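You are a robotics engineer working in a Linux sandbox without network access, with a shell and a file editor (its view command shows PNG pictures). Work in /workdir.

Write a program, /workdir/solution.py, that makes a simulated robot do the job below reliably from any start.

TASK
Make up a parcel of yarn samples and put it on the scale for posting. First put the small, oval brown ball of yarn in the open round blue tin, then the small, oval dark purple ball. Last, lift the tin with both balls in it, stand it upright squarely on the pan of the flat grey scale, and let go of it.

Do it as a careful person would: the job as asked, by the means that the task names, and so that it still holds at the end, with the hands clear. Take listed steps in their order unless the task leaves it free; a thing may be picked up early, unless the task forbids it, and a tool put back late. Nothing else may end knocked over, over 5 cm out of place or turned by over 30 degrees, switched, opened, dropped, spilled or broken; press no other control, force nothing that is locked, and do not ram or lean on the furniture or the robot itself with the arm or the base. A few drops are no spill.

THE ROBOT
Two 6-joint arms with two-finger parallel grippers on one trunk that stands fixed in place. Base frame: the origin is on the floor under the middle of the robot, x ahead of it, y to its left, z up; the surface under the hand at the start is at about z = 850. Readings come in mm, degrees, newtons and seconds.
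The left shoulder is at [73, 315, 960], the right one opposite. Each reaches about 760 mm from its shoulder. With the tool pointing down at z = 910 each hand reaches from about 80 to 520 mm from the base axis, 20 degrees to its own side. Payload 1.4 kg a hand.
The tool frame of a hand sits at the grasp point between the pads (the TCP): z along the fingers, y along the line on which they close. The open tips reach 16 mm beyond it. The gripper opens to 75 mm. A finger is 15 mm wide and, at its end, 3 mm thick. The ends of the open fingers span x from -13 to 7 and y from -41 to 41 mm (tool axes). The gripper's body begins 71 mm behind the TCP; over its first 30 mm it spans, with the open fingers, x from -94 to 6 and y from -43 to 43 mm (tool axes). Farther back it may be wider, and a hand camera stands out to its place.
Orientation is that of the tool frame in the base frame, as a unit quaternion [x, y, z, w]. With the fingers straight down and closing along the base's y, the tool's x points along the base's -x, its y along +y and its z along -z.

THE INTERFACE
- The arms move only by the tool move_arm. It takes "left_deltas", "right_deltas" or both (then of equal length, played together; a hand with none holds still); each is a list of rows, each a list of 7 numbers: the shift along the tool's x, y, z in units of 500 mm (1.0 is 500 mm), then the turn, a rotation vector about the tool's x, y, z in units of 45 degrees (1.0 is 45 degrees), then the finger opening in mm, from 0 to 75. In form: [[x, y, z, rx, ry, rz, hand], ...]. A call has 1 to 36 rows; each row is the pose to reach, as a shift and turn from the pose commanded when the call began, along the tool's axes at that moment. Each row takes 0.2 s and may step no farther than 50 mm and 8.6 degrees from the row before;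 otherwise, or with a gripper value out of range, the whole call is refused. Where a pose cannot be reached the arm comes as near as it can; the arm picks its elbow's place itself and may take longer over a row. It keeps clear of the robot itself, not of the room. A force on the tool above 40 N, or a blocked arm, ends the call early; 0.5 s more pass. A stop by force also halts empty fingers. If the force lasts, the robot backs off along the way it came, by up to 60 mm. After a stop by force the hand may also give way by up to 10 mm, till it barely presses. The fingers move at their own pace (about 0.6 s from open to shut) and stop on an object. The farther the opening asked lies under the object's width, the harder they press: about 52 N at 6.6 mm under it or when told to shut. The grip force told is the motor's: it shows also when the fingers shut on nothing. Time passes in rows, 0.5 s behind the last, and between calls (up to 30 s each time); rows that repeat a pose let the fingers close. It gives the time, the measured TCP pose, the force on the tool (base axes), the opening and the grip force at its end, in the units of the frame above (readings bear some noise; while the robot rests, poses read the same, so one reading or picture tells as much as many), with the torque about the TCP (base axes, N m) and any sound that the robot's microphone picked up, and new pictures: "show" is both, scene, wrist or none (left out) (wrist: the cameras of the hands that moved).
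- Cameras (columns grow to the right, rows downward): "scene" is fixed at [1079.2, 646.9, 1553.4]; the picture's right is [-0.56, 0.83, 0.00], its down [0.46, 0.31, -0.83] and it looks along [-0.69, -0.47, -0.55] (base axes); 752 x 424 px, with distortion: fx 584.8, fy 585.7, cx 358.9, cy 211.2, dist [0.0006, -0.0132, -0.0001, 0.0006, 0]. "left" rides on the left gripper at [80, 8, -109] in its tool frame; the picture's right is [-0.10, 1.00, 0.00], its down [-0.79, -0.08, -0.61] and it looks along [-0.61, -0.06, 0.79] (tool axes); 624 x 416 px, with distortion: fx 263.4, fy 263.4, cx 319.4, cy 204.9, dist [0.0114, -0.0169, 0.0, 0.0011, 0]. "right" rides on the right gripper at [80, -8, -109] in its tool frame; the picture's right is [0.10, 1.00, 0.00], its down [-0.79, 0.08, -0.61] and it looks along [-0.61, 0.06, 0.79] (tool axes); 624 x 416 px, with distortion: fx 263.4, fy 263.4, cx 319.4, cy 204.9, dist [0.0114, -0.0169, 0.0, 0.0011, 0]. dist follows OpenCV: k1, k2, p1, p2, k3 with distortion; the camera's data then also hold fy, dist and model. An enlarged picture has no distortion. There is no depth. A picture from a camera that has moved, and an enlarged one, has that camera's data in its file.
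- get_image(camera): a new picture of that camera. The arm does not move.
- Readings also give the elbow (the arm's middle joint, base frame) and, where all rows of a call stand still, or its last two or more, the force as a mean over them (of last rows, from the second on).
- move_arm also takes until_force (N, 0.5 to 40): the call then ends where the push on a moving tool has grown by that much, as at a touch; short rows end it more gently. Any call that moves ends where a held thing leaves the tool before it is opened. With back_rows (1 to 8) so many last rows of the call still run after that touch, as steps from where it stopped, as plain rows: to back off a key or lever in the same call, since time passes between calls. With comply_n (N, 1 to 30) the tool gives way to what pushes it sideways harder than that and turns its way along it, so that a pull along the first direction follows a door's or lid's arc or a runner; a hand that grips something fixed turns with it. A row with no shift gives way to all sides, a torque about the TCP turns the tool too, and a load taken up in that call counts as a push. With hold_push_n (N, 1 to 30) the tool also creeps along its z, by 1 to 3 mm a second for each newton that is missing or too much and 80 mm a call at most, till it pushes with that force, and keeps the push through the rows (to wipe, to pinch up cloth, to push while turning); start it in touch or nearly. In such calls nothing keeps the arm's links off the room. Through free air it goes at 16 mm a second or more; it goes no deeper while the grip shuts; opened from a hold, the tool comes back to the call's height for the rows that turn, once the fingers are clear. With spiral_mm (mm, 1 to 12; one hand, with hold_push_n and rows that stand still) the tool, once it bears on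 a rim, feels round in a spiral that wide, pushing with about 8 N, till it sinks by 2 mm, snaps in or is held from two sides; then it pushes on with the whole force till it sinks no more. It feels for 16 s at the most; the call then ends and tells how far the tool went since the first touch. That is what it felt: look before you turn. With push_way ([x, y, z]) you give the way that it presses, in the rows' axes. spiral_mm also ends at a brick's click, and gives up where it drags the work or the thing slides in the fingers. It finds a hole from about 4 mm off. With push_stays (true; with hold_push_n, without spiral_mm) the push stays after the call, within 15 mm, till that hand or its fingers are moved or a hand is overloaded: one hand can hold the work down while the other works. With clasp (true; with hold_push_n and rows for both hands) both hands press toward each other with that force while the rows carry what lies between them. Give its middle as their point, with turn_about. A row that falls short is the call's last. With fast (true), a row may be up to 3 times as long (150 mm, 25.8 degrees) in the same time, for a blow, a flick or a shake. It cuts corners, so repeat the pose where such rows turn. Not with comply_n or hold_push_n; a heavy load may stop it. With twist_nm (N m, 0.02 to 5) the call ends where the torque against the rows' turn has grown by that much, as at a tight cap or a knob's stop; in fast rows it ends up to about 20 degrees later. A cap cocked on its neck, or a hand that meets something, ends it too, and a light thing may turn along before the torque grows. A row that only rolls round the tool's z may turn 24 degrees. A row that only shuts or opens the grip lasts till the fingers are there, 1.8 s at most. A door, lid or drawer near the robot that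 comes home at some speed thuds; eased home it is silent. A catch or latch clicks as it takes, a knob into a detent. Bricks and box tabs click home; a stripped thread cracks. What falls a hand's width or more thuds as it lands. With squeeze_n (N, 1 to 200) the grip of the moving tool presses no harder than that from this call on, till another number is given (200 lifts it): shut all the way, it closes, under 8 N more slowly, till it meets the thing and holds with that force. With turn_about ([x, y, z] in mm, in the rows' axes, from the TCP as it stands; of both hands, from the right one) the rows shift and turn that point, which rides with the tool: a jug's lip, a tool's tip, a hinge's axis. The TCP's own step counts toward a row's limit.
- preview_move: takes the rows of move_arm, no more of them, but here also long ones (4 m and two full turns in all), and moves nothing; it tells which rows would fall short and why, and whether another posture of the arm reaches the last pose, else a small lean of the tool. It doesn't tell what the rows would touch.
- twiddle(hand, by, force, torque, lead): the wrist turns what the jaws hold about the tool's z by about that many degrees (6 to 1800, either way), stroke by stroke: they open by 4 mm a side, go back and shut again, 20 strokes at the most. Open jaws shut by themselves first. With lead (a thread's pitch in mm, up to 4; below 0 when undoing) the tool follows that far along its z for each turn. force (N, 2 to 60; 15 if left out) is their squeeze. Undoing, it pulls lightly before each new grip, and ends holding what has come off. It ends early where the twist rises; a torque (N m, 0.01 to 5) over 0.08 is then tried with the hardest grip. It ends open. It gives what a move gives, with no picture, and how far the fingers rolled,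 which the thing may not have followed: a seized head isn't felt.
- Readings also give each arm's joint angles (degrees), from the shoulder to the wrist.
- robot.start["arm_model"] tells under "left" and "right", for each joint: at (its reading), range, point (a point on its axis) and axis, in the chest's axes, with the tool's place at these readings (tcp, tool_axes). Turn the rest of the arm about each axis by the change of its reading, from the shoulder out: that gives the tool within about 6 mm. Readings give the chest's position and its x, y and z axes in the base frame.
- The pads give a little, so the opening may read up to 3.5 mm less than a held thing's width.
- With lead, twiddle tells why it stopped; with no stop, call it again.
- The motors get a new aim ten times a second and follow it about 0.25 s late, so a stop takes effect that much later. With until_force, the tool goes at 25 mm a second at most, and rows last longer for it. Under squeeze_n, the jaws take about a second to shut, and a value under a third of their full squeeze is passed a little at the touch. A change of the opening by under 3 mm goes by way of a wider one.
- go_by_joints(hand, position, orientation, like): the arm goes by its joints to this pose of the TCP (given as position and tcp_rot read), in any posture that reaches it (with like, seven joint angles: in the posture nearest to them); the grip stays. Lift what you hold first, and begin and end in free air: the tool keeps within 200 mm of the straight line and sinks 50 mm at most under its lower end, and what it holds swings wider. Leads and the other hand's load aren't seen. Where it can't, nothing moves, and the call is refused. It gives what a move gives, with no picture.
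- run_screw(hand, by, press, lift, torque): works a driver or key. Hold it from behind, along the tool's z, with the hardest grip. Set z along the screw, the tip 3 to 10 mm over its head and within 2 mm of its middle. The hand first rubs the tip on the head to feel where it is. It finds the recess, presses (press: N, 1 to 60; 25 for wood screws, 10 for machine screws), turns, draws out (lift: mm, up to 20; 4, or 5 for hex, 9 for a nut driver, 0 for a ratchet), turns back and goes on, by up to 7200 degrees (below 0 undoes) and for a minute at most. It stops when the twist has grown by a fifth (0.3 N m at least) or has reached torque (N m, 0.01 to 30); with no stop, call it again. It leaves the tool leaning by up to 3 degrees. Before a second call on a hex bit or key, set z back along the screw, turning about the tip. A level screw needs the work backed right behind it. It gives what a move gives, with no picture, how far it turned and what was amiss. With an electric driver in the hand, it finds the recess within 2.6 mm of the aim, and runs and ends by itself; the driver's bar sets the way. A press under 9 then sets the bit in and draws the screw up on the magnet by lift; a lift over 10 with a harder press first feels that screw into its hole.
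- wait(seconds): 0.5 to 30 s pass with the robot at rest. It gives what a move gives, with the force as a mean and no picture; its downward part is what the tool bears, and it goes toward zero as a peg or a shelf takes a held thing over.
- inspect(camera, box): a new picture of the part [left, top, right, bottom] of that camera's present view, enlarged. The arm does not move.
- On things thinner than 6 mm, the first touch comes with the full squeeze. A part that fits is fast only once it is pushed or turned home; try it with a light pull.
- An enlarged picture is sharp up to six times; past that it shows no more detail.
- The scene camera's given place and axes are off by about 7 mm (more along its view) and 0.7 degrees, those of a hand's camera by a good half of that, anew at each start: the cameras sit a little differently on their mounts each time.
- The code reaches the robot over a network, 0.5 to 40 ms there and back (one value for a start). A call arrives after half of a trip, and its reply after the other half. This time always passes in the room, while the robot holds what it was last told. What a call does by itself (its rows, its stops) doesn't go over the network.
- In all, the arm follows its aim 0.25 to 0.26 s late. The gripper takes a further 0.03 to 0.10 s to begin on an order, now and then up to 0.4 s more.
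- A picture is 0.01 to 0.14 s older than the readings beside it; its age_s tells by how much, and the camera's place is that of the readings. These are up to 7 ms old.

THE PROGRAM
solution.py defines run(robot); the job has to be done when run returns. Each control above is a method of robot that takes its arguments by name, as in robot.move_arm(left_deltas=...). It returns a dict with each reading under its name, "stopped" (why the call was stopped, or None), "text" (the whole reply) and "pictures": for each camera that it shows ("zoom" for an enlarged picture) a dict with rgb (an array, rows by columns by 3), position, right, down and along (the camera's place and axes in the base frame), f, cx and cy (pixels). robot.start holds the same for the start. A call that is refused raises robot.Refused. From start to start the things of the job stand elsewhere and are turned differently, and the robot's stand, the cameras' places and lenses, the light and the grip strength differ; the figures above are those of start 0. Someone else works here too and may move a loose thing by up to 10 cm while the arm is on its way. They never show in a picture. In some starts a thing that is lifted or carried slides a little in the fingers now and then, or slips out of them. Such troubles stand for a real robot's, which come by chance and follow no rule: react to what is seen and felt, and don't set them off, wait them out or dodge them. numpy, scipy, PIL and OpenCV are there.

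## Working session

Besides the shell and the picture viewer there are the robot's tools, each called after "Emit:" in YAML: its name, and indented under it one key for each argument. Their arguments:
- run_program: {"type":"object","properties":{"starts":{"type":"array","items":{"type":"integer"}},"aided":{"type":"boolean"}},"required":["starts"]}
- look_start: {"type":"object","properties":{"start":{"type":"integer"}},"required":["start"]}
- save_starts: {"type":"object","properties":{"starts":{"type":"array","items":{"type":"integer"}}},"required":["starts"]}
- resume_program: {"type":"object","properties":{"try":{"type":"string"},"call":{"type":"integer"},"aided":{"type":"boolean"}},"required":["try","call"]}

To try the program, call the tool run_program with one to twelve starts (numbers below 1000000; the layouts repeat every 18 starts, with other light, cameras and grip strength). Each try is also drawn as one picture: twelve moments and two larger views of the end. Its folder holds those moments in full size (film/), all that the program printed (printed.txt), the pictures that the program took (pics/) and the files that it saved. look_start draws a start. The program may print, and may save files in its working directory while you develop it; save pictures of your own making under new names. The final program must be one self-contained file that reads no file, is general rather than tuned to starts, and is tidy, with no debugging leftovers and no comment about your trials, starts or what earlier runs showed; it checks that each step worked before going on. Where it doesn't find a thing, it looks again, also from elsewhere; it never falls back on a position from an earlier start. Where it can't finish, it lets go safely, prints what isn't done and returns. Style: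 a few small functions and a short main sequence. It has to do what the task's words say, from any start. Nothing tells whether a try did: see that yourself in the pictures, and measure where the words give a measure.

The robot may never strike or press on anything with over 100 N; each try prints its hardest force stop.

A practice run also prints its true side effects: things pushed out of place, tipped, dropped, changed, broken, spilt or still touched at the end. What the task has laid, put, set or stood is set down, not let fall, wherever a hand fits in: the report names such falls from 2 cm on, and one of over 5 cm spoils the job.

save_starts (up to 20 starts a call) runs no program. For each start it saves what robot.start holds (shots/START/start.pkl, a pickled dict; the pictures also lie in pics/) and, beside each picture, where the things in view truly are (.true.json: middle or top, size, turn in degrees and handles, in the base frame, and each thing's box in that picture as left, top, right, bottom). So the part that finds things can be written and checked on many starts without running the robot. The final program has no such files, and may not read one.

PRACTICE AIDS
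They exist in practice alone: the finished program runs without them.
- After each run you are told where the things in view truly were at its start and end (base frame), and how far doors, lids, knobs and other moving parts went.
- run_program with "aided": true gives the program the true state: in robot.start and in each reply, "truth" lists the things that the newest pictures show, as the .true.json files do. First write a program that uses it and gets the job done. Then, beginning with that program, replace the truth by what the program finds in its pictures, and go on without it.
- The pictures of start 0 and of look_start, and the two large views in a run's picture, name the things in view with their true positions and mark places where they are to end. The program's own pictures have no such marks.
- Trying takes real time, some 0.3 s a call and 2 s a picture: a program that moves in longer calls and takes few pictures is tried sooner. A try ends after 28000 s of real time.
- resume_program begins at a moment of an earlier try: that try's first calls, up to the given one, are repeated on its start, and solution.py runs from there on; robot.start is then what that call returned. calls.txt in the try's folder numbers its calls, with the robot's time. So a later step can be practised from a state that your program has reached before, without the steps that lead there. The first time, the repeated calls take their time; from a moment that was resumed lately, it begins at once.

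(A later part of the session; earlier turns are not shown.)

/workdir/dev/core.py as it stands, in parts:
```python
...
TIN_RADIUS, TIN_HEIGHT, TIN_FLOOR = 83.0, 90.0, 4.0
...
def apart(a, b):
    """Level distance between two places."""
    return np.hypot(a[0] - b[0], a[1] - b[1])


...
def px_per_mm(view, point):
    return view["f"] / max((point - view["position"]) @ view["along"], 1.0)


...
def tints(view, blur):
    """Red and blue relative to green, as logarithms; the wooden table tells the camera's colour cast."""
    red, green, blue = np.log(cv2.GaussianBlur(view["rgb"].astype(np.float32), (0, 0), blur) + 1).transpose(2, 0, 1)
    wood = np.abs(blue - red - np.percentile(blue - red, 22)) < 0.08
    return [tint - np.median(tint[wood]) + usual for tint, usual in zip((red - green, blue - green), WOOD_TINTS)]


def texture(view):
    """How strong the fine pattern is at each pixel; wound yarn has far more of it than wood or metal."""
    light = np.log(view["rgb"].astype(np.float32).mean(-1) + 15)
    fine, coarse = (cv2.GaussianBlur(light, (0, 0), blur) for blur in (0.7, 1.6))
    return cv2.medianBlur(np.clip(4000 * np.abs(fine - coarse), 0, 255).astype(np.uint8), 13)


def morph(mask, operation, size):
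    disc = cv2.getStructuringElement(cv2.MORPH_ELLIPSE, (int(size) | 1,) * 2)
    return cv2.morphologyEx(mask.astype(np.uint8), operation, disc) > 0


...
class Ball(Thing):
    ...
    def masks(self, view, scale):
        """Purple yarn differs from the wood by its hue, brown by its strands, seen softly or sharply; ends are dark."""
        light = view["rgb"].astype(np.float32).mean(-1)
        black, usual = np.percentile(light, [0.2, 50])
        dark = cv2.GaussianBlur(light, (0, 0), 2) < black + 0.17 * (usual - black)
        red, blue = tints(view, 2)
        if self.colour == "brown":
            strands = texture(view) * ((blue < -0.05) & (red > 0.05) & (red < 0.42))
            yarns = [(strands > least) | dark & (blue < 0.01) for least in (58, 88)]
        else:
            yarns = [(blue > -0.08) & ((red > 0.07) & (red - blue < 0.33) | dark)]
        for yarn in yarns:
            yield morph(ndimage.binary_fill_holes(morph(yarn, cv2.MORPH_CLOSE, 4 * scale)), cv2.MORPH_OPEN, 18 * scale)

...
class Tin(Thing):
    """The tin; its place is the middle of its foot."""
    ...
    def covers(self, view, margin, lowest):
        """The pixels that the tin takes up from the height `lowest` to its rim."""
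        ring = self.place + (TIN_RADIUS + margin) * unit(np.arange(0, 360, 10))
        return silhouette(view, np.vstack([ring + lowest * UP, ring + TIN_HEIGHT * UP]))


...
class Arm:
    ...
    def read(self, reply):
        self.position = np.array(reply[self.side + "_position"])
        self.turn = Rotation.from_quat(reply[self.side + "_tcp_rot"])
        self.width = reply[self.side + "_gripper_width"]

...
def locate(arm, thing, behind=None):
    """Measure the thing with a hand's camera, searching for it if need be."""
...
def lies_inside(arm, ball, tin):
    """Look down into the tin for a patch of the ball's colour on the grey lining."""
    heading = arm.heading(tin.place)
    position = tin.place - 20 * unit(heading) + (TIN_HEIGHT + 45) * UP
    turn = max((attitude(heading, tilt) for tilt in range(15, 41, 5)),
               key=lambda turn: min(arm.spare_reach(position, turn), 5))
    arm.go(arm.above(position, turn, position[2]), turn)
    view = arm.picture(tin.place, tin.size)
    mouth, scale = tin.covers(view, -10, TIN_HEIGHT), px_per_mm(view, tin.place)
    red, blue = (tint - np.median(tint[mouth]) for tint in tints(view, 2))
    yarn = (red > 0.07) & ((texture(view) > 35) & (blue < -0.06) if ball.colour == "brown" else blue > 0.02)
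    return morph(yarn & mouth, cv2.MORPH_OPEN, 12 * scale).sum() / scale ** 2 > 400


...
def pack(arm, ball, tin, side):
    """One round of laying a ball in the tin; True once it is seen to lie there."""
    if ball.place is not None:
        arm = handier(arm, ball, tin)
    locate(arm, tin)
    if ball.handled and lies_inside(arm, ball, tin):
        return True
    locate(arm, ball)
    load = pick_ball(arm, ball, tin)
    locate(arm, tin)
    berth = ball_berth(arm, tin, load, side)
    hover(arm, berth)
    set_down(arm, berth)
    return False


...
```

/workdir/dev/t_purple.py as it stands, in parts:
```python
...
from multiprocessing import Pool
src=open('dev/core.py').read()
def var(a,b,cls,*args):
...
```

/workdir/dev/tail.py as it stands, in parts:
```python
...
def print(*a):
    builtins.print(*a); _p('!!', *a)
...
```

View /workdir/dev/b.png

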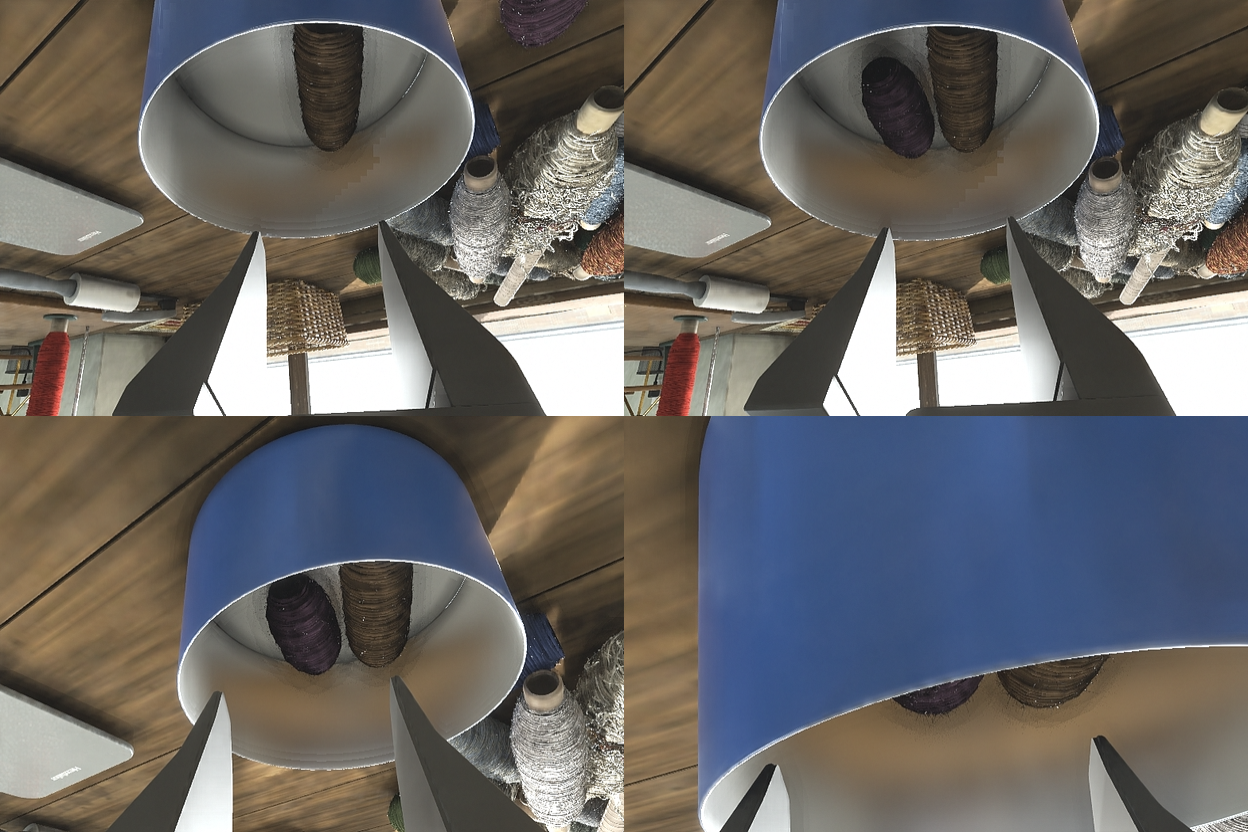

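```bash
cd /workdir && cat > dev/t_in2.py <<'E'
import sys,pickle,glob; sys.path.insert(0,'dev')
from core import *
D=[]
for run in sorted(r for g in sys.argv[1:] for r in glob.glob('runs/'+g)):
    try: L=pickle.load(open(run+'/log2.pkl','rb'))
    except Exception: continue
    n=0
    for i,e in enumerate(L):
        if e['tag'].startswith('inside') and 'tin' in e:
            n+=1
            if n>3: break
            D.append(dict(run=run[5:],i=i,tag=e['tag'],view=e['view'],tin=e['tin'],result=e.get('result'),truth=e['truth']))
pickle.dump(D,open('dev/inside.pkl','wb')); print(len(D))
for d in D:
    view=d['view']; tin=Tin(); tin.place=d['tin']
    mouth=tin.covers(view,-10,TIN_HEIGHT); r,b=tints(view,2); t=texture(view); l=cv2.GaussianBlur(view['rgb'].astype(np.float32).mean(-1),(0,0),2)
    dark=mouth&(l<0.6*np.median(l[mouth]))&(t>40)
    p=dark&(b>np.median(b[mouth])+0.08); br=dark&~p
    f=lambda m:[round(float(np.median(x[m])),2) for x in (r,b,t,l)] if m.sum()>300 else None
    print(d['run'],d['tag'][7:],'mouth',f(mouth),'r10',round(float(np.percentile(r[mouth],10)),2),'P',f(p),'B',f(br))
E
python dev/t_in2.py '00[6-9]*' '01*' | tail -125 | cut -c1-150
```

```text
008_start32 purple mouth [0.03, -0.04, 33.0, 68.45] r10 0.02 P [0.15, 0.07, 212.0, 36.85] B [0.1, -0.11, 113.0, 34.29]
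009_start21 brown mouth [0.03, -0.06, 16.0, 71.95] r10 0.01 P None B [0.12, -0.12, 110.0, 38.22]
009_start21 purple mouth [0.03, -0.05, 27.0, 73.27] r10 0.02 P [0.15, 0.08, 106.0, 35.1] B [0.11, -0.11, 110.0, 39.4]
009_start23 brown mouth [0.03, -0.07, 13.0, 68.46] r10 0.02 P None B [0.05, -0.09, 52.0, 39.54]
009_start23 purple mouth [0.03, -0.06, 17.0, 67.83] r10 0.02 P None B [0.1, -0.01, 84.0, 37.72]
009_start32 brown mouth [0.03, -0.05, 10.0, 88.57] r10 0.02 P None B [0.14, -0.17, 132.0, 38.65]
009_start32 purple mouth [0.06, -0.06, 32.0, 83.45] r10 0.02 P [0.17, 0.09, 207.0, 41.12] B [0.12, -0.13, 129.0, 36.99]
010_start11 brown mouth [0.04, -0.06, 11.0, 64.52] r10 0.03 P None B [0.1, -0.1, 90.0, 31.62]
010_start11 purple mouth [0.04, -0.05, 27.0, 62.85] r10 0.03 P [0.16, 0.05, 112.0, 34.54] B [0.09, -0.07, 86.0, 30.64]
010_start12 brown mouth [0.01, -0.04, 17.0, 45.32] r10 -0.01 P None B [0.07, -0.08, 75.0, 23.37]
010_start12 purple mouth [0.01, -0.03, 30.0, 41.29] r10 -0.0 P None B [0.07, -0.05, 78.0, 22.14]
010_start13 brown mouth [0.02, -0.05, 15.0, 62.94] r10 -0.0 P None B [0.1, -0.11, 120.0, 33.75]
010_start13 purple mouth [0.02, -0.04, 22.0, 69.77] r10 -0.0 P [0.13, 0.08, 193.0, 37.35] B [0.1, -0.11, 129.0, 37.78]
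010_start14 brown mouth [0.01, -0.03, 12.0, 75.23] r10 -0.0 P None B [0.08, -0.07, 90.0, 38.51]
010_start14 purple mouth [0.01, -0.02, 24.0, 73.56] r10 0.0 P [0.13, 0.11, 121.0, 37.73] B [0.08, -0.06, 100.0, 38.12]
010_start16 brown mouth [0.03, -0.06, 18.0, 77.83] r10 0.02 P None B [0.13, -0.15, 111.0, 42.03]
010_start16 purple mouth [0.03, -0.06, 24.0, 75.51] r10 0.02 P [0.15, 0.08, 126.0, 35.88] B [0.13, -0.14, 116.0, 39.54]
010_start18 brown mouth [0.03, -0.06, 13.0, 67.74] r10 0.02 P None B [0.14, -0.15, 93.0, 36.34]
010_start18 purple mouth [0.03, -0.05, 25.0, 58.79] r10 0.02 P [0.17, 0.08, 139.0, 30.16] B [0.12, -0.13, 97.0, 30.52]
010_start20 brown mouth [0.05, -0.06, 11.0, 109.13] r10 0.04 P None B [0.14, -0.13, 113.0, 49.53]
010_start20 purple mouth [0.05, -0.06, 27.0, 104.99] r10 0.04 P [0.19, 0.13, 147.0, 51.25] B [0.12, -0.1, 102.0, 48.14]
010_start22 brown mouth [0.04, -0.07, 12.0, 81.34] r10 0.03 P None B [0.17, -0.2, 103.0, 39.81]
010_start22 purple mouth [0.04, -0.06, 27.0, 75.96] r10 0.03 P [0.19, 0.07, 144.0, 38.71] B [0.16, -0.17, 104.0, 38.17]
010_start4 brown mouth [0.02, -0.06, 10.0, 94.27] r10 0.01 P None B [0.14, -0.15, 96.0, 47.5]
010_start4 purple mouth [0.03, -0.05, 22.0, 95.55] r10 0.01 P [0.13, 0.1, 129.0, 46.54] B [0.13, -0.13, 99.0, 50.21]
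010_start5 brown mouth [0.03, -0.06, 13.0, 78.03] r10 0.03 P None B [0.13, -0.15, 102.0, 41.83]
010_start5 purple mouth [0.04, -0.05, 20.0, 77.8] r10 0.03 P None B [0.13, -0.14, 107.0, 42.16]
010_start6 brown mouth [0.03, -0.05, 12.0, 87.42] r10 0.02 P None B [0.13, -0.14, 98.0, 43.61]
010_start6 purple mouth [0.03, -0.04, 26.0, 82.9] r10 0.02 P [0.17, 0.1, 157.0, 42.75] B [0.12, -0.13, 110.0, 43.28]
010_start8 brown mouth [0.02, -0.03, 18.0, 56.81] r10 0.0 P None B [0.08, -0.07, 100.0, 28.14]
010_start8 purple mouth [0.02, -0.02, 32.0, 49.06] r10 0.0 P [0.16, 0.09, 109.0, 25.7] B [0.07, -0.03, 92.0, 23.54]
011_start11 brown mouth [0.04, -0.06, 11.0, 62.94] r10 0.03 P None B [0.1, -0.1, 90.0, 30.97]
011_start11 purple mouth [0.04, -0.05, 27.0, 61.21] r10 0.03 P [0.16, 0.06, 132.0, 34.1] B [0.1, -0.07, 90.0, 29.88]
011_start24 brown mouth [0.03, -0.05, 14.0, 80.18] r10 0.02 P None B [0.12, -0.13, 108.0, 42.8]
011_start24 purple mouth [0.04, -0.05, 24.0, 78.72] r10 0.02 P [0.17, 0.08, 119.0, 40.97] B [0.09, -0.07, 98.0, 40.87]
011_start25 brown mouth [0.03, -0.06, 11.0, 79.27] r10 0.01 P None B [0.12, -0.12, 95.0, 43.58]
011_start25 purple mouth [0.04, -0.06, 17.0, 74.23] r10 0.02 P [0.15, 0.07, 156.0, 37.75] B [0.12, -0.13, 98.0, 41.12]
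011_start26 brown mouth [0.03, -0.05, 10.0, 91.51] r10 0.02 P None B [0.14, -0.16, 90.0, 45.6]
011_start26 purple mouth [0.03, -0.04, 22.0, 77.48] r10 0.02 P [0.18, 0.11, 135.0, 40.27] B [0.14, -0.15, 90.0, 38.66]
011_start29 brown mouth [0.03, -0.05, 13.0, 68.38] r10 0.01 P None B [0.07, -0.07, 92.0, 33.45]
011_start29 purple mouth [0.03, -0.04, 29.0, 64.34] r10 0.01 P [0.07, 0.07, 94.0, 30.95] B [0.05, -0.05, 97.0, 32.85]
011_start30 brown mouth [0.03, -0.05, 16.0, 66.73] r10 0.0 P None B [0.09, -0.06, 79.0, 32.73]
011_start30 purple mouth [0.03, -0.04, 29.0, 64.34] r10 0.0 P [0.07, 0.09, 91.0, 30.34] B [0.08, -0.05, 72.0, 32.84]
011_start31 brown mouth [0.01, -0.03, 12.0, 78.83] r10 0.0 P None B [0.15, -0.15, 99.0, 34.1]
011_start31 purple mouth [0.01, -0.03, 29.0, 64.87] r10 0.0 P [0.18, 0.15, 119.0, 29.99] B [0.14, -0.14, 94.0, 30.77]
011_start33 brown mouth [0.03, -0.05, 10.0, 98.83] r10 0.02 P None B [0.17, -0.18, 103.0, 48.75]
011_start33 purple mouth [0.03, -0.04, 27.0, 79.22] r10 0.02 P [0.18, 0.13, 126.0, 38.47] B [0.15, -0.14, 103.0, 40.74]
011_start35 brown mouth [0.03, -0.06, 12.0, 91.72] r10 0.02 P None B [0.15, -0.17, 109.0, 45.93]
011_start35 purple mouth [0.04, -0.05, 21.0, 82.48] r10 0.02 P [0.19, 0.09, 125.0, 41.1] B [0.15, -0.16, 111.0, 41.34]
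011_start36 brown mouth [0.03, -0.06, 10.0, 84.68] r10 0.02 P None B [0.12, -0.13, 93.5, 44.37]
011_start36 purple mouth [0.04, -0.05, 20.0, 79.79] r10 0.03 P [0.17, 0.09, 117.0, 42.32] B [0.11, -0.11, 97.0, 40.55]
011_start6 brown mouth [0.07, -0.09, 11.0, 93.78] r10 0.03 P None B [0.18, -0.2, 106.5, 51.22]
011_start6 purple mouth [0.12, -0.13, 15.0, 84.85] r10 0.04 P [0.19, 0.06, 148.0, 44.38] B [0.17, -0.19, 102.0, 43.74]
013_start37 brown mouth [0.03, -0.06, 14.0, 68.44] r10 0.02 P None B [0.15, -0.18, 115.0, 35.68]
013_start37 purple mouth [0.03, -0.05, 23.0, 62.4] r10 0.02 P [0.16, 0.08, 174.0, 30.7] B [0.15, -0.16, 110.0, 32.52]
013_start38 brown mouth [0.03, -0.05, 12.0, 76.67] r10 0.01 P None B [0.1, -0.08, 79.0, 40.86]
013_start38 purple mouth [0.03, -0.04, 23.0, 62.81] r10 0.02 P [0.08, 0.1, 110.0, 31.63] B [0.1, -0.07, 83.0, 33.88]
013_start39 brown mouth [0.02, -0.03, 15.0, 74.08] r10 0.0 P None B [0.07, -0.05, 77.0, 35.49]
013_start39 purple mouth [0.03, -0.02, 31.0, 64.63] r10 0.0 P [0.1, 0.1, 154.5, 31.76] B [0.07, -0.04, 79.0, 31.55]
013_start40 brown mouth [0.01, -0.02, 11.0, 101.91] r10 0.0 P None B [0.16, -0.2, 131.0, 51.23]
013_start40 purple mouth [0.01, -0.01, 34.0, 85.23] r10 0.0 P [0.19, 0.14, 114.0, 40.23] B [0.12, -0.14, 121.0, 38.29]
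013_start41 brown mouth [0.02, -0.05, 14.0, 78.19] r10 0.01 P None B [0.06, -0.1, 99.0, 43.95]
013_start41 purple mouth [0.03, -0.04, 22.0, 80.56] r10 0.01 P [0.16, 0.08, 144.0, 43.14] B [0.07, -0.07, 115.5, 44.79]
013_start42 brown mouth [0.02, -0.04, 18.0, 64.62] r10 -0.0 P None B [0.08, -0.05, 92.0, 35.82]
013_start42 purple mouth [0.02, -0.03, 25.0, 65.03] r10 0.0 P [0.09, 0.1, 102.0, 34.24] B [0.06, -0.02, 86.0, 35.58]
013_start43 brown mouth [0.02, -0.08, 9.0, 75.66] r10 0.01 P None B [0.14, -0.15, 88.0, 39.13]
013_start43 purple mouth [0.03, -0.07, 18.0, 65.66] r10 0.01 P [0.13, 0.08, 107.0, 33.2] B [0.12, -0.14, 92.0, 35.02]
013_start44 brown mouth [0.04, -0.05, 12.0, 65.09] r10 0.02 P None B [0.08, -0.07, 90.0, 30.64]
013_start44 purple mouth [0.04, -0.05, 27.0, 69.76] r10 0.03 P [0.14, 0.08, 114.0, 35.04] B [0.06, -0.05, 90.0, 32.35]
013_start45 brown mouth [0.06, -0.12, 10.0, 68.01] r10 0.06 P None B [0.17, -0.22, 82.0, 37.11]
013_start45 purple mouth [0.07, -0.11, 15.0, 61.06] r10 0.06 P [0.2, 0.03, 87.0, 30.94] B [0.16, -0.19, 87.0, 32.56]
013_start46 brown mouth [0.01, -0.03, 13.0, 80.91] r10 -0.02 P None B [0.09, -0.06, 101.0, 43.27]
013_start46 purple mouth [0.02, -0.02, 23.0, 76.37] r10 -0.02 P [0.11, 0.12, 106.0, 35.71] B [0.07, -0.05, 101.0, 41.33]
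013_start47 brown mouth [0.03, -0.06, 10.0, 84.65] r10 0.02 P None B [0.15, -0.17, 100.0, 41.67]
013_start47 purple mouth [0.03, -0.05, 25.0, 63.55] r10 0.02 P [0.17, 0.07, 119.0, 33.88] B [0.12, -0.12, 92.0, 31.65]
013_start48 brown mouth [0.05, -0.08, 11.0, 81.25] r10 0.03 P None B [0.16, -0.17, 121.0, 39.44]
013_start48 purple mouth [0.07, -0.07, 24.0, 74.78] r10 0.03 P [0.15, 0.08, 181.0, 36.38] B [0.15, -0.16, 113.0, 37.15]
014_start100 brown mouth [0.05, -0.09, 14.0, 63.86] r10 0.04 P None B [0.13, -0.14, 82.0, 31.23]
014_start100 purple mouth [0.06, -0.09, 27.0, 55.04] r10 0.04 P [0.16, 0.05, 67.0, 28.11] B [0.1, -0.1, 78.0, 26.45]
014_start101 brown mouth [0.03, -0.06, 10.0, 80.79] r10 0.03 P None B [0.13, -0.14, 103.0, 39.3]
014_start101 purple mouth [0.03, -0.05, 29.0, 60.96] r10 0.02 P [0.16, 0.1, 139.0, 29.74] B [0.12, -0.12, 98.0, 29.0]
014_start102 brown mouth [0.03, -0.05, 13.0, 79.03] r10 0.02 P None B [0.12, -0.12, 77.0, 37.81]
014_start102 purple mouth [0.03, -0.05, 24.0, 78.55] r10 0.02 P [0.14, 0.08, 88.0, 36.09] B [0.11, -0.1, 75.0, 38.86]
014_start103 brown mouth [0.03, -0.05, 9.0, 90.19] r10 0.02 P None B [0.15, -0.17, 89.0, 43.15]
014_start103 purple mouth [0.03, -0.05, 22.0, 80.44] r10 0.02 P [0.17, 0.09, 90.0, 38.14] B [0.11, -0.13, 87.0, 40.16]
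014_start104 brown mouth [0.03, -0.05, 13.0, 82.95] r10 0.02 P None B [0.11, -0.1, 94.0, 40.75]
014_start104 purple mouth [0.03, -0.04, 29.0, 75.66] r10 0.02 P [0.12, 0.09, 110.0, 37.89] B [0.09, -0.07, 91.0, 37.77]
014_start105 brown mouth [0.04, -0.08, 14.0, 64.42] r10 0.03 P None B [0.09, -0.09, 86.0, 35.71]
014_start105 purple mouth [0.04, -0.06, 32.0, 53.85] r10 0.03 P [0.07, 0.05, 111.0, 28.57] B [0.08, -0.06, 91.0, 29.56]
014_start106 brown mouth [0.03, -0.04, 11.0, 83.59] r10 0.02 P None B [0.17, -0.19, 94.0, 41.9]
014_start106 purple mouth [0.03, -0.04, 19.0, 90.55] r10 0.02 P [0.19, 0.1, 122.0, 47.75] B [0.16, -0.19, 87.0, 44.65]
014_start107 brown mouth [0.04, -0.07, 15.0, 77.72] r10 0.03 P None B [0.13, -0.17, 106.0, 43.97]
014_start108 brown mouth [0.03, -0.05, 13.0, 75.14] r10 0.01 P None B [0.12, -0.12, 110.0, 40.45]
014_start108 purple mouth [0.03, -0.04, 22.0, 71.95] r10 0.01 P [0.12, 0.09, 163.0, 38.65] B [0.12, -0.12, 104.0, 39.44]
014_start109 brown mouth [0.03, -0.05, 11.0, 69.2] r10 0.02 P None B [0.17, -0.18, 106.0, 37.94]
014_start109 purple mouth [0.04, -0.05, 17.0, 71.66] r10 0.03 P [0.19, 0.09, 105.5, 37.18] B [0.13, -0.12, 91.0, 34.29]
014_start110 brown mouth [0.03, -0.04, 11.0, 76.32] r10 0.0 P None B [0.15, -0.14, 120.5, 39.34]
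014_start110 purple mouth [0.04, -0.04, 24.0, 62.25] r10 0.01 P [0.16, 0.09, 147.0, 29.43] B [0.14, -0.13, 126.0, 32.03]
014_start111 brown mouth [0.03, -0.05, 12.0, 83.54] r10 0.02 P None B [0.13, -0.14, 85.0, 44.21]
014_start111 purple mouth [0.03, -0.05, 17.0, 82.15] r10 0.02 P [0.17, 0.08, 117.0, 43.03] B [0.13, -0.13, 86.0, 43.81]
015_start107 brown mouth [0.04, -0.07, 14.0, 78.56] r10 0.03 P None B [0.13, -0.16, 106.0, 44.56]
015_start107 purple mouth [0.04, -0.06, 20.0, 78.97] r10 0.03 P [0.18, 0.07, 114.0, 40.73] B [0.12, -0.11, 110.0, 43.74]
015_start112 brown mouth [0.08, -0.12, 10.0, 92.13] r10 0.04 P None B [0.18, -0.22, 124.0, 45.91]
015_start112 purple mouth [0.14, -0.14, 18.0, 82.63] r10 0.04 P [0.15, 0.07, 86.0, 37.12] B [0.16, -0.18, 119.0, 44.18]
015_start112 purple mouth [0.13, -0.13, 19.0, 87.26] r10 0.04 P [0.15, 0.08, 81.0, 39.81] B [0.16, -0.17, 121.0, 45.98]
015_start113 brown mouth [0.06, -0.08, 10.0, 114.07] r10 0.03 P None B [0.18, -0.22, 137.0, 60.54]
015_start113 purple mouth [0.1, -0.09, 23.0, 90.95] r10 0.03 P [0.2, 0.09, 166.0, 45.83] B [0.17, -0.19, 107.0, 45.07]
015_start114 brown mouth [0.03, -0.06, 13.0, 91.69] r10 0.02 P None B [0.15, -0.15, 98.0, 47.95]
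015_start114 purple mouth [0.03, -0.05, 27.0, 88.24] r10 0.02 P [0.14, 0.11, 107.0, 43.1] B [0.15, -0.14, 96.0, 47.29]
015_start115 brown mouth [0.04, -0.08, 9.0, 94.61] r10 0.04 P None B [0.18, -0.21, 102.0, 49.22]
015_start115 purple mouth [0.05, -0.07, 23.0, 92.76] r10 0.04 P [0.2, 0.07, 101.0, 46.77] B [0.16, -0.18, 109.0, 48.27]
015_start116 brown mouth [0.02, -0.04, 14.0, 68.26] r10 0.01 P None B [0.11, -0.11, 90.0, 34.63]
015_start116 purple mouth [0.03, -0.04, 25.0, 67.94] r10 0.01 P [0.13, 0.08, 128.0, 32.98] B [0.1, -0.1, 88.0, 34.61]
015_start117 brown mouth [0.05, -0.08, 12.0, 60.65] r10 0.04 P None B [0.16, -0.2, 73.0, 33.03]
015_start117 purple mouth [0.05, -0.08, 20.0, 54.21] r10 0.04 P [0.17, 0.02, 83.0, 31.19] B [0.14, -0.18, 67.0, 29.75]
015_start121 brown mouth [0.03, -0.06, 13.0, 99.73] r10 0.02 P None B [0.13, -0.15, 107.0, 41.26]
015_start121 purple mouth [0.04, -0.06, 33.0, 80.97] r10 0.02 P [0.15, 0.1, 134.0, 38.41] B [0.12, -0.14, 102.0, 37.38]
015_start124 brown mouth [0.03, -0.05, 11.0, 71.27] r10 0.02 P None B [0.18, -0.19, 87.0, 39.19]
015_start124 purple mouth [0.03, -0.05, 16.0, 66.74] r10 0.02 P [0.2, 0.07, 78.0, 35.42] B [0.16, -0.17, 79.5, 35.65]
015_start125 brown mouth [0.04, -0.1, 9.0, 79.56] r10 0.03 P None B [0.15, -0.19, 116.0, 40.77]
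015_start125 purple mouth [0.06, -0.07, 15.0, 76.66] r10 0.01 P [0.16, 0.08, 166.0, 39.68] B [0.13, -0.16, 129.0, 40.33]
015_start127 brown mouth [0.03, -0.06, 13.0, 65.65] r10 0.02 P None B [0.14, -0.15, 100.0, 35.34]
015_start127 purple mouth [0.03, -0.05, 19.0, 58.27] r10 0.02 P [0.15, 0.08, 150.0, 31.53] B [0.13, -0.13, 99.0, 32.49]
015_start129 brown mouth [0.04, -0.06, 18.0, 64.14] r10 0.03 P None B [0.1, -0.09, 93.0, 29.74]
015_start129 purple mouth [0.04, -0.05, 33.0, 64.13] r10 0.03 P [0.13, 0.07, 74.0, 30.78] B [0.08, -0.07, 92.0, 30.74]
```

```bash
cd /workdir && cat > dev/t_in3.py <<'E'
import sys,pickle,glob; sys.path.insert(0,'dev')
from core import *
D=pickle.load(open('dev/inside.pkl','rb'))
# empty tin views: first left look at the tin
E=[]
for run in sorted(glob.glob('runs/01[1345]*')):
    L=pickle.load(open(run+'/log2.pkl','rb'))
    for e in L:
        if e['cam']=='left' and e['tag'].startswith('tin') and e['fits'][0]['share']>0.8:
            E.append(dict(run=run[5:],tag='empty',view=e['view'],tin=e['fits'][0]['pose'][:3])); break
def areas(d,mode):
    view=d['view']; tin=Tin(); tin.place=d['tin']
    mouth,scale=tin.covers(view,-10,TIN_HEIGHT),px_per_mm(view,tin.place)
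    red,blue=d.setdefault('t',tints(view,2)); tx=d.setdefault('x',texture(view))
    if mode=='med': red,blue=red-np.median(red[mouth]),blue-np.median(blue[mouth])
    elif mode=='abs': red,blue=red-0.03,blue+0.05
    else:
        lin=mouth&(red<np.percentile(red[mouth],mode)); red,blue=red-np.median(red[lin]),blue-np.median(blue[lin])
    o=[]
    for c in ('brown','purple'):
        yarn=(red>0.07)&((tx>35)&(blue<-0.06) if c=='brown' else blue>0.02)
        o.append(round(morph(yarn&mouth,cv2.MORPH_OPEN,12*scale).sum()/scale**2))
    return o
for mode in ('med','abs',30,50):
    A=[(d['run'],d['tag'],areas(d,mode)) for d in D+E]
    print(mode)
    print(' brown present',sorted((a[0],r) for r,t,a in A if t=='inside brown')[:6])
    print(' brown present (w purple)',sorted((a[0],r) for r,t,a in A if t=='inside purple')[:4])
    print(' purple present',sorted((a[1],r) for r,t,a in A if t=='inside purple')[:6])
    print(' purple absent',sorted((a[1],r) for r,t,a in A if t!='inside purple')[-4:])
    print(' brown absent',sorted((a[0],r) for r,t,a in A if t=='empty')[-4:])
E
python dev/t_in3.py
```

```text
med
 brown present [(0, '006_start32'), (0, '006_start32'), (0, '006_start32'), (1319, '006_start19'), (1487, '015_start112'), (1924, '013_start45')]
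 brown present (w purple) [(0, '015_start112'), (0, '015_start112'), (1097, '006_start19'), (1121, '011_start6')]
 purple present [(0, '015_start112'), (0, '015_start112'), (1294, '014_start106'), (1500, '013_start45'), (1548, '007_start34'), (1557, '007_start27')]
 purple absent [(0, '015_start127'), (0, '015_start127'), (0, '015_start129'), (0, '015_start129')]
 brown absent [(0, '015_start125'), (0, '015_start127'), (0, '015_start129'), (2106, '011_start24')]
abs
 brown present [(0, '006_start32'), (0, '006_start32'), (0, '006_start32'), (1381, '006_start19'), (1915, '015_start112'), (2003, '011_start30')]
 brown present (w purple) [(1137, '006_start19'), (1933, '011_start30'), (1943, '015_start112'), (2007, '015_start112')]
 purple present [(1308, '015_start112'), (1314, '014_start106'), (1352, '015_start112'), (1464, '013_start45'), (1581, '007_start34'), (1587, '015_start117')]
 purple absent [(0, '015_start127'), (0, '015_start127'), (0, '015_start129'), (0, '015_start129')]
 brown absent [(0, '015_start125'), (0, '015_start127'), (0, '015_start129'), (4010, '011_start24')]
30
 brown present [(0, '006_start32'), (0, '006_start32'), (0, '006_start32'), (1358, '006_start19'), (1738, '015_start112'), (1983, '013_start45')]
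 brown present (w purple) [(1121, '006_start19'), (1732, '015_start112'), (1810, '015_start112'), (1913, '007_start27')]
 purple present [(1172, '015_start112'), (1174, '015_start112'), (1329, '014_start106'), (1540, '013_start45'), (1603, '007_start27'), (1609, '007_start34')]
 purple absent [(0, '015_start127'), (0, '015_start127'), (0, '015_start129'), (0, '015_start129')]
 brown absent [(0, '015_start125'), (0, '015_start127'), (0, '015_start129'), (3839, '011_start24')]
50
 brown present [(0, '006_start32'), (0, '006_start32'), (0, '006_start32'), (1343, '006_start19'), (1711, '015_start112'), (1961, '013_start45')]
 brown present (w purple) [(1107, '006_start19'), (1400, '015_start112'), (1598, '015_start112'), (1884, '007_start27')]
 purple present [(866, '015_start112'), (910, '015_start112'), (1325, '014_start106'), (1528, '013_start45'), (1585, '007_start27'), (1586, '007_start34')]
 purple absent [(0, '015_start127'), (0, '015_start127'), (0, '015_start129'), (0, '015_start129')]
 brown absent [(0, '015_start125'), (0, '015_start127'), (0, '015_start129'), (3529, '011_start24')]
```

```bash
cd /workdir && head -30 runs/011_start24/full.txt | cut -c1-160; python - <<'E'
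import pickle,cv2,numpy as np,sys
D=pickle.load(open('dev/inside.pkl','rb'))
ims=[cv2.resize(d['view']['rgb'][:,:,::-1],(624,416)) for d in D if d['run']=='006_start32'][:1]
L=pickle.load(open('runs/011_start24/log2.pkl','rb'))
for e in L:
    if e['cam']=='left' and e['tag'].startswith('tin') and e['fits'][0]['share']>0.8:
        ims.append(cv2.resize(e['view']['rgb'][:,:,::-1],(624,416))); break
cv2.imwrite('dev/b.png',np.hstack(ims))
E
```

```text
0-2 l [400,297,980] hd -1 tilt 1 err [0,0,-4] F [-1,0,-2] w 75.0
2-3 l [365,297,1010] hd -1 tilt 0 err [2,0,2] F [5,1,1] w 75.0
3-7 l [203,505,1010] hd 55 tilt 20 err [-3,-1,2] F [2,1,1] w 75.0
7-9 r [397,-299,980] hd 0 tilt 0 err [-1,0,-5] F [-2,0,-2] w 75.2
9-11 r [356,-299,1010] hd 0 tilt 1 err [3,0,2] F [4,0,1] w 75.2
11-15 r [203,-505,1010] hd -55 tilt 20 err [-2,1,2] F [2,0,2] w 75.2
   see#0 scene tin near [420,90,850] 100 -> [458,22,872] [-0.3,0.7,0.0] 0.94 OK ERR[-18,-7,22]
15-21 l [363,88,1010] hd -35 tilt 25 err [0,3,0] F [-3,4,-3] w 75.0
   see#1 left tin near [458,22,850] 90 -> [486,5,861] [-3.0,-4.1,-0.0] 0.8 OK ERR[10,-24,11]
   see#2 left tin near [458,22,850] 90 -> [475,13,849] [-0.2,-0.1,0.0] 0.8 OK ERR[-1,-16,-1]
21-28 l [203,505,1010] hd 55 tilt 20 err [4,-4,-2] F [-1,-3,-2] w 75.0
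   see#3 scene brown ball near [420,90,869] 100 -> [530,200,869] [-0.0,0.0,13.8] 0.29 no 
   see#4 scene brown ball near [420,270,869] 100 -> [509,256,875] [0.0,0.0,2.8] 0.94 OK ERR[-26,6,6]
28-36 l [394,267,1010] hd -6 tilt 25 err [-1,6,1] F [-4,0,-2] w 75.0
   see#5 left brown ball near [509,256,869] 90 -> [531,247,870] [-0.0,-0.0,0.9] 0.98 OK ERR[-4,-3,1]
36-42 l [498,246,1010] hd 1 tilt 25 err [3,-2,4] F [-5,2,-2] w 75.0
42-43 l [498,246,948] hd 1 tilt 25 err [0,-1,-5] F [4,0,2] w 75.0
   see#6 left brown ball near [531,247,870] 25 -> [536,246,871] [-0.0,-0.0,0.3] 1.0 OK ERR[1,-4,2]
43-48 l [536,246,879] hd 1 tilt 25 err [0,0,0] F [-5,0,-1] w 75.0
      TRUTH walnut yarn ball [535,250,869] -> [535,247,869] -90.0 90
   grip 0 22.9 [537,246,879]
      TRUTH walnut yarn ball [535,247,869] -> [499,251,929] -90.0 92
49-51 l [498,246,948] hd 1 tilt 25 err [2,1,-9] F [3,0,-1] w 22.9
      TRUTH walnut yarn ball [499,251,929] -> [497,251,970] -90.0 92
51-52 l [501,247,980] hd 1 tilt 24 err [-2,0,0] F [-4,1,-3] w 22.9
      TRUTH walnut yarn ball [497,251,970] -> [497,251,1009] -90.0 91
52-54 l [499,248,1010] hd 1 tilt 24 err [0,1,9] F [0,0,-1] w 22.9
      TRUTH walnut yarn ball [497,251,1009] -> [383,90,995] -125.0 92
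54-57 l [380,79,1010] hd -35 tilt 25 err [1,0,-5] F [1,0,0] w 22.9
   see#7 left tin near [475,13,849] 90 -> [475,14,850] [-0.4,-0.3,0.0] 0.81 OK ERR[-1,-15,0]
```

View /workdir/dev/b.png

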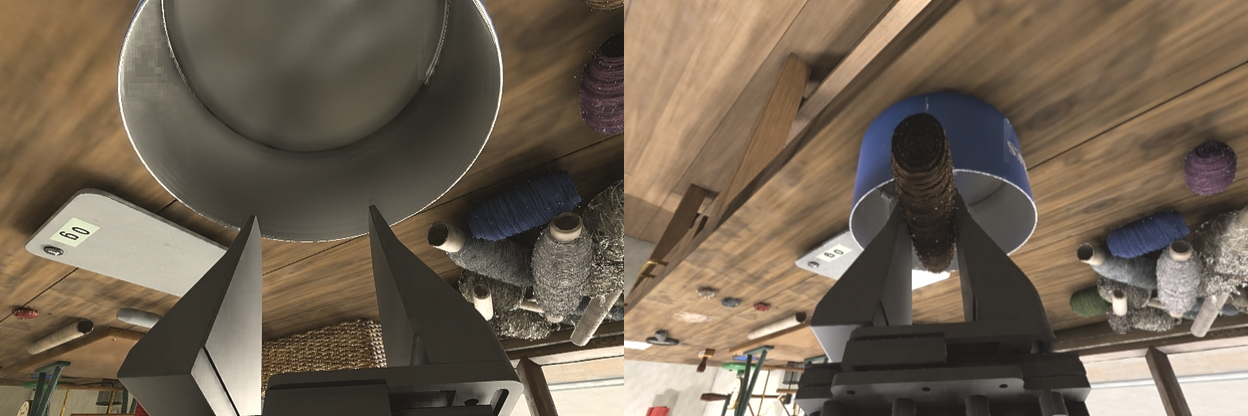

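```bash
cd /workdir && cp dev/core.py dev/core_v4.py && python - <<'E'
s=open('dev/core.py').read()
a='''    red, blue = (tint - np.median(tint[mouth]) for tint in tints(view, 2))
    yarn = (red > 0.07) & ((texture(view) > 35) & (blue < -0.06) if ball.colour == "brown" else blue > 0.02)
'''
b='''    red, blue = tints(view, 2)
    lining = mouth & (red <= np.percentile(red[mouth], 30))     # where it does not mirror the wood
    red, blue = red - np.median(red[lining]), blue - np.median(blue[lining])
    yarn = (red > 0.07) & ((texture(view) > 35) & (blue < -0.06) if ball.colour == "brown" else blue > 0.02)
'''
assert a in s; s=s.replace(a,b)
a='''    locate(arm, ball)
    load = pick_ball'''
b='''    locate(arm, ball)
    if apart(ball.place, tin.place) < TIN_RADIUS:
        return True
    load = pick_ball'''
assert a in s; s=s.replace(a,b)
open('dev/core.py','w').write(s)
E
cat dev/core.py dev/tail.py > solution.py; python -c "import ast;ast.parse(open('solution.py').read())"; cat dev/sum.py
```

```text
import sys,glob,re
# one line per run: troubles, disturbances, low shares, slides
for run in sorted(r for g in sys.argv[1:] for r in glob.glob('runs/'+g)):
    L=open(run+'/full.txt').read().split('\n'); out=[]; held=False; low=[]
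    for n,l in enumerate(L):
        if l.startswith('   grip 0'): held=True
        elif l.startswith('   grip'): held=False; rel=n
        if l.startswith('!!') or 'TEXT' in l: out.append(f'{n}:'+l.strip()[:110])
        m=re.match(r'\s+TRUTH (.*?) \[(.*?)\] -> \[(.*?)\]',l)
        if m and not held:
            a,b=eval(m[2]),eval(m[3]); d=max(abs(x-y) for x,y in zip(a,b))
            if d>14 and not L[n+1].startswith('   grip 0') and not L[n+2].startswith('   grip 0'): out.append(f'{n}:MOVED {m[1]} {a}->{b}')
        m=re.match(r'\s+see#(\d+) (\w+) (.*?) near.* ([\d.]+) (OK|no)',l)
        if m and ((m[5]=='OK' and float(m[4])<.76) or (m[5]=='no' and m[2]!='scene')): low.append(f'#{m[1]} {m[2][0]} {m[3]} {m[4]}')
    rel=[re.search(r'-> \[(.*?)\]',L[n-k])[1] for n,l in enumerate(L) if l.startswith('   grip 50') for k in (1,2,3) if 'TRUTH sample tin' in L[n-k] and L[n-k].split('->')[1].split(']')[0].endswith('913')]
    print(run[5:],'tin at',rel,'| low:',low,'|',' ; '.join(out))
```

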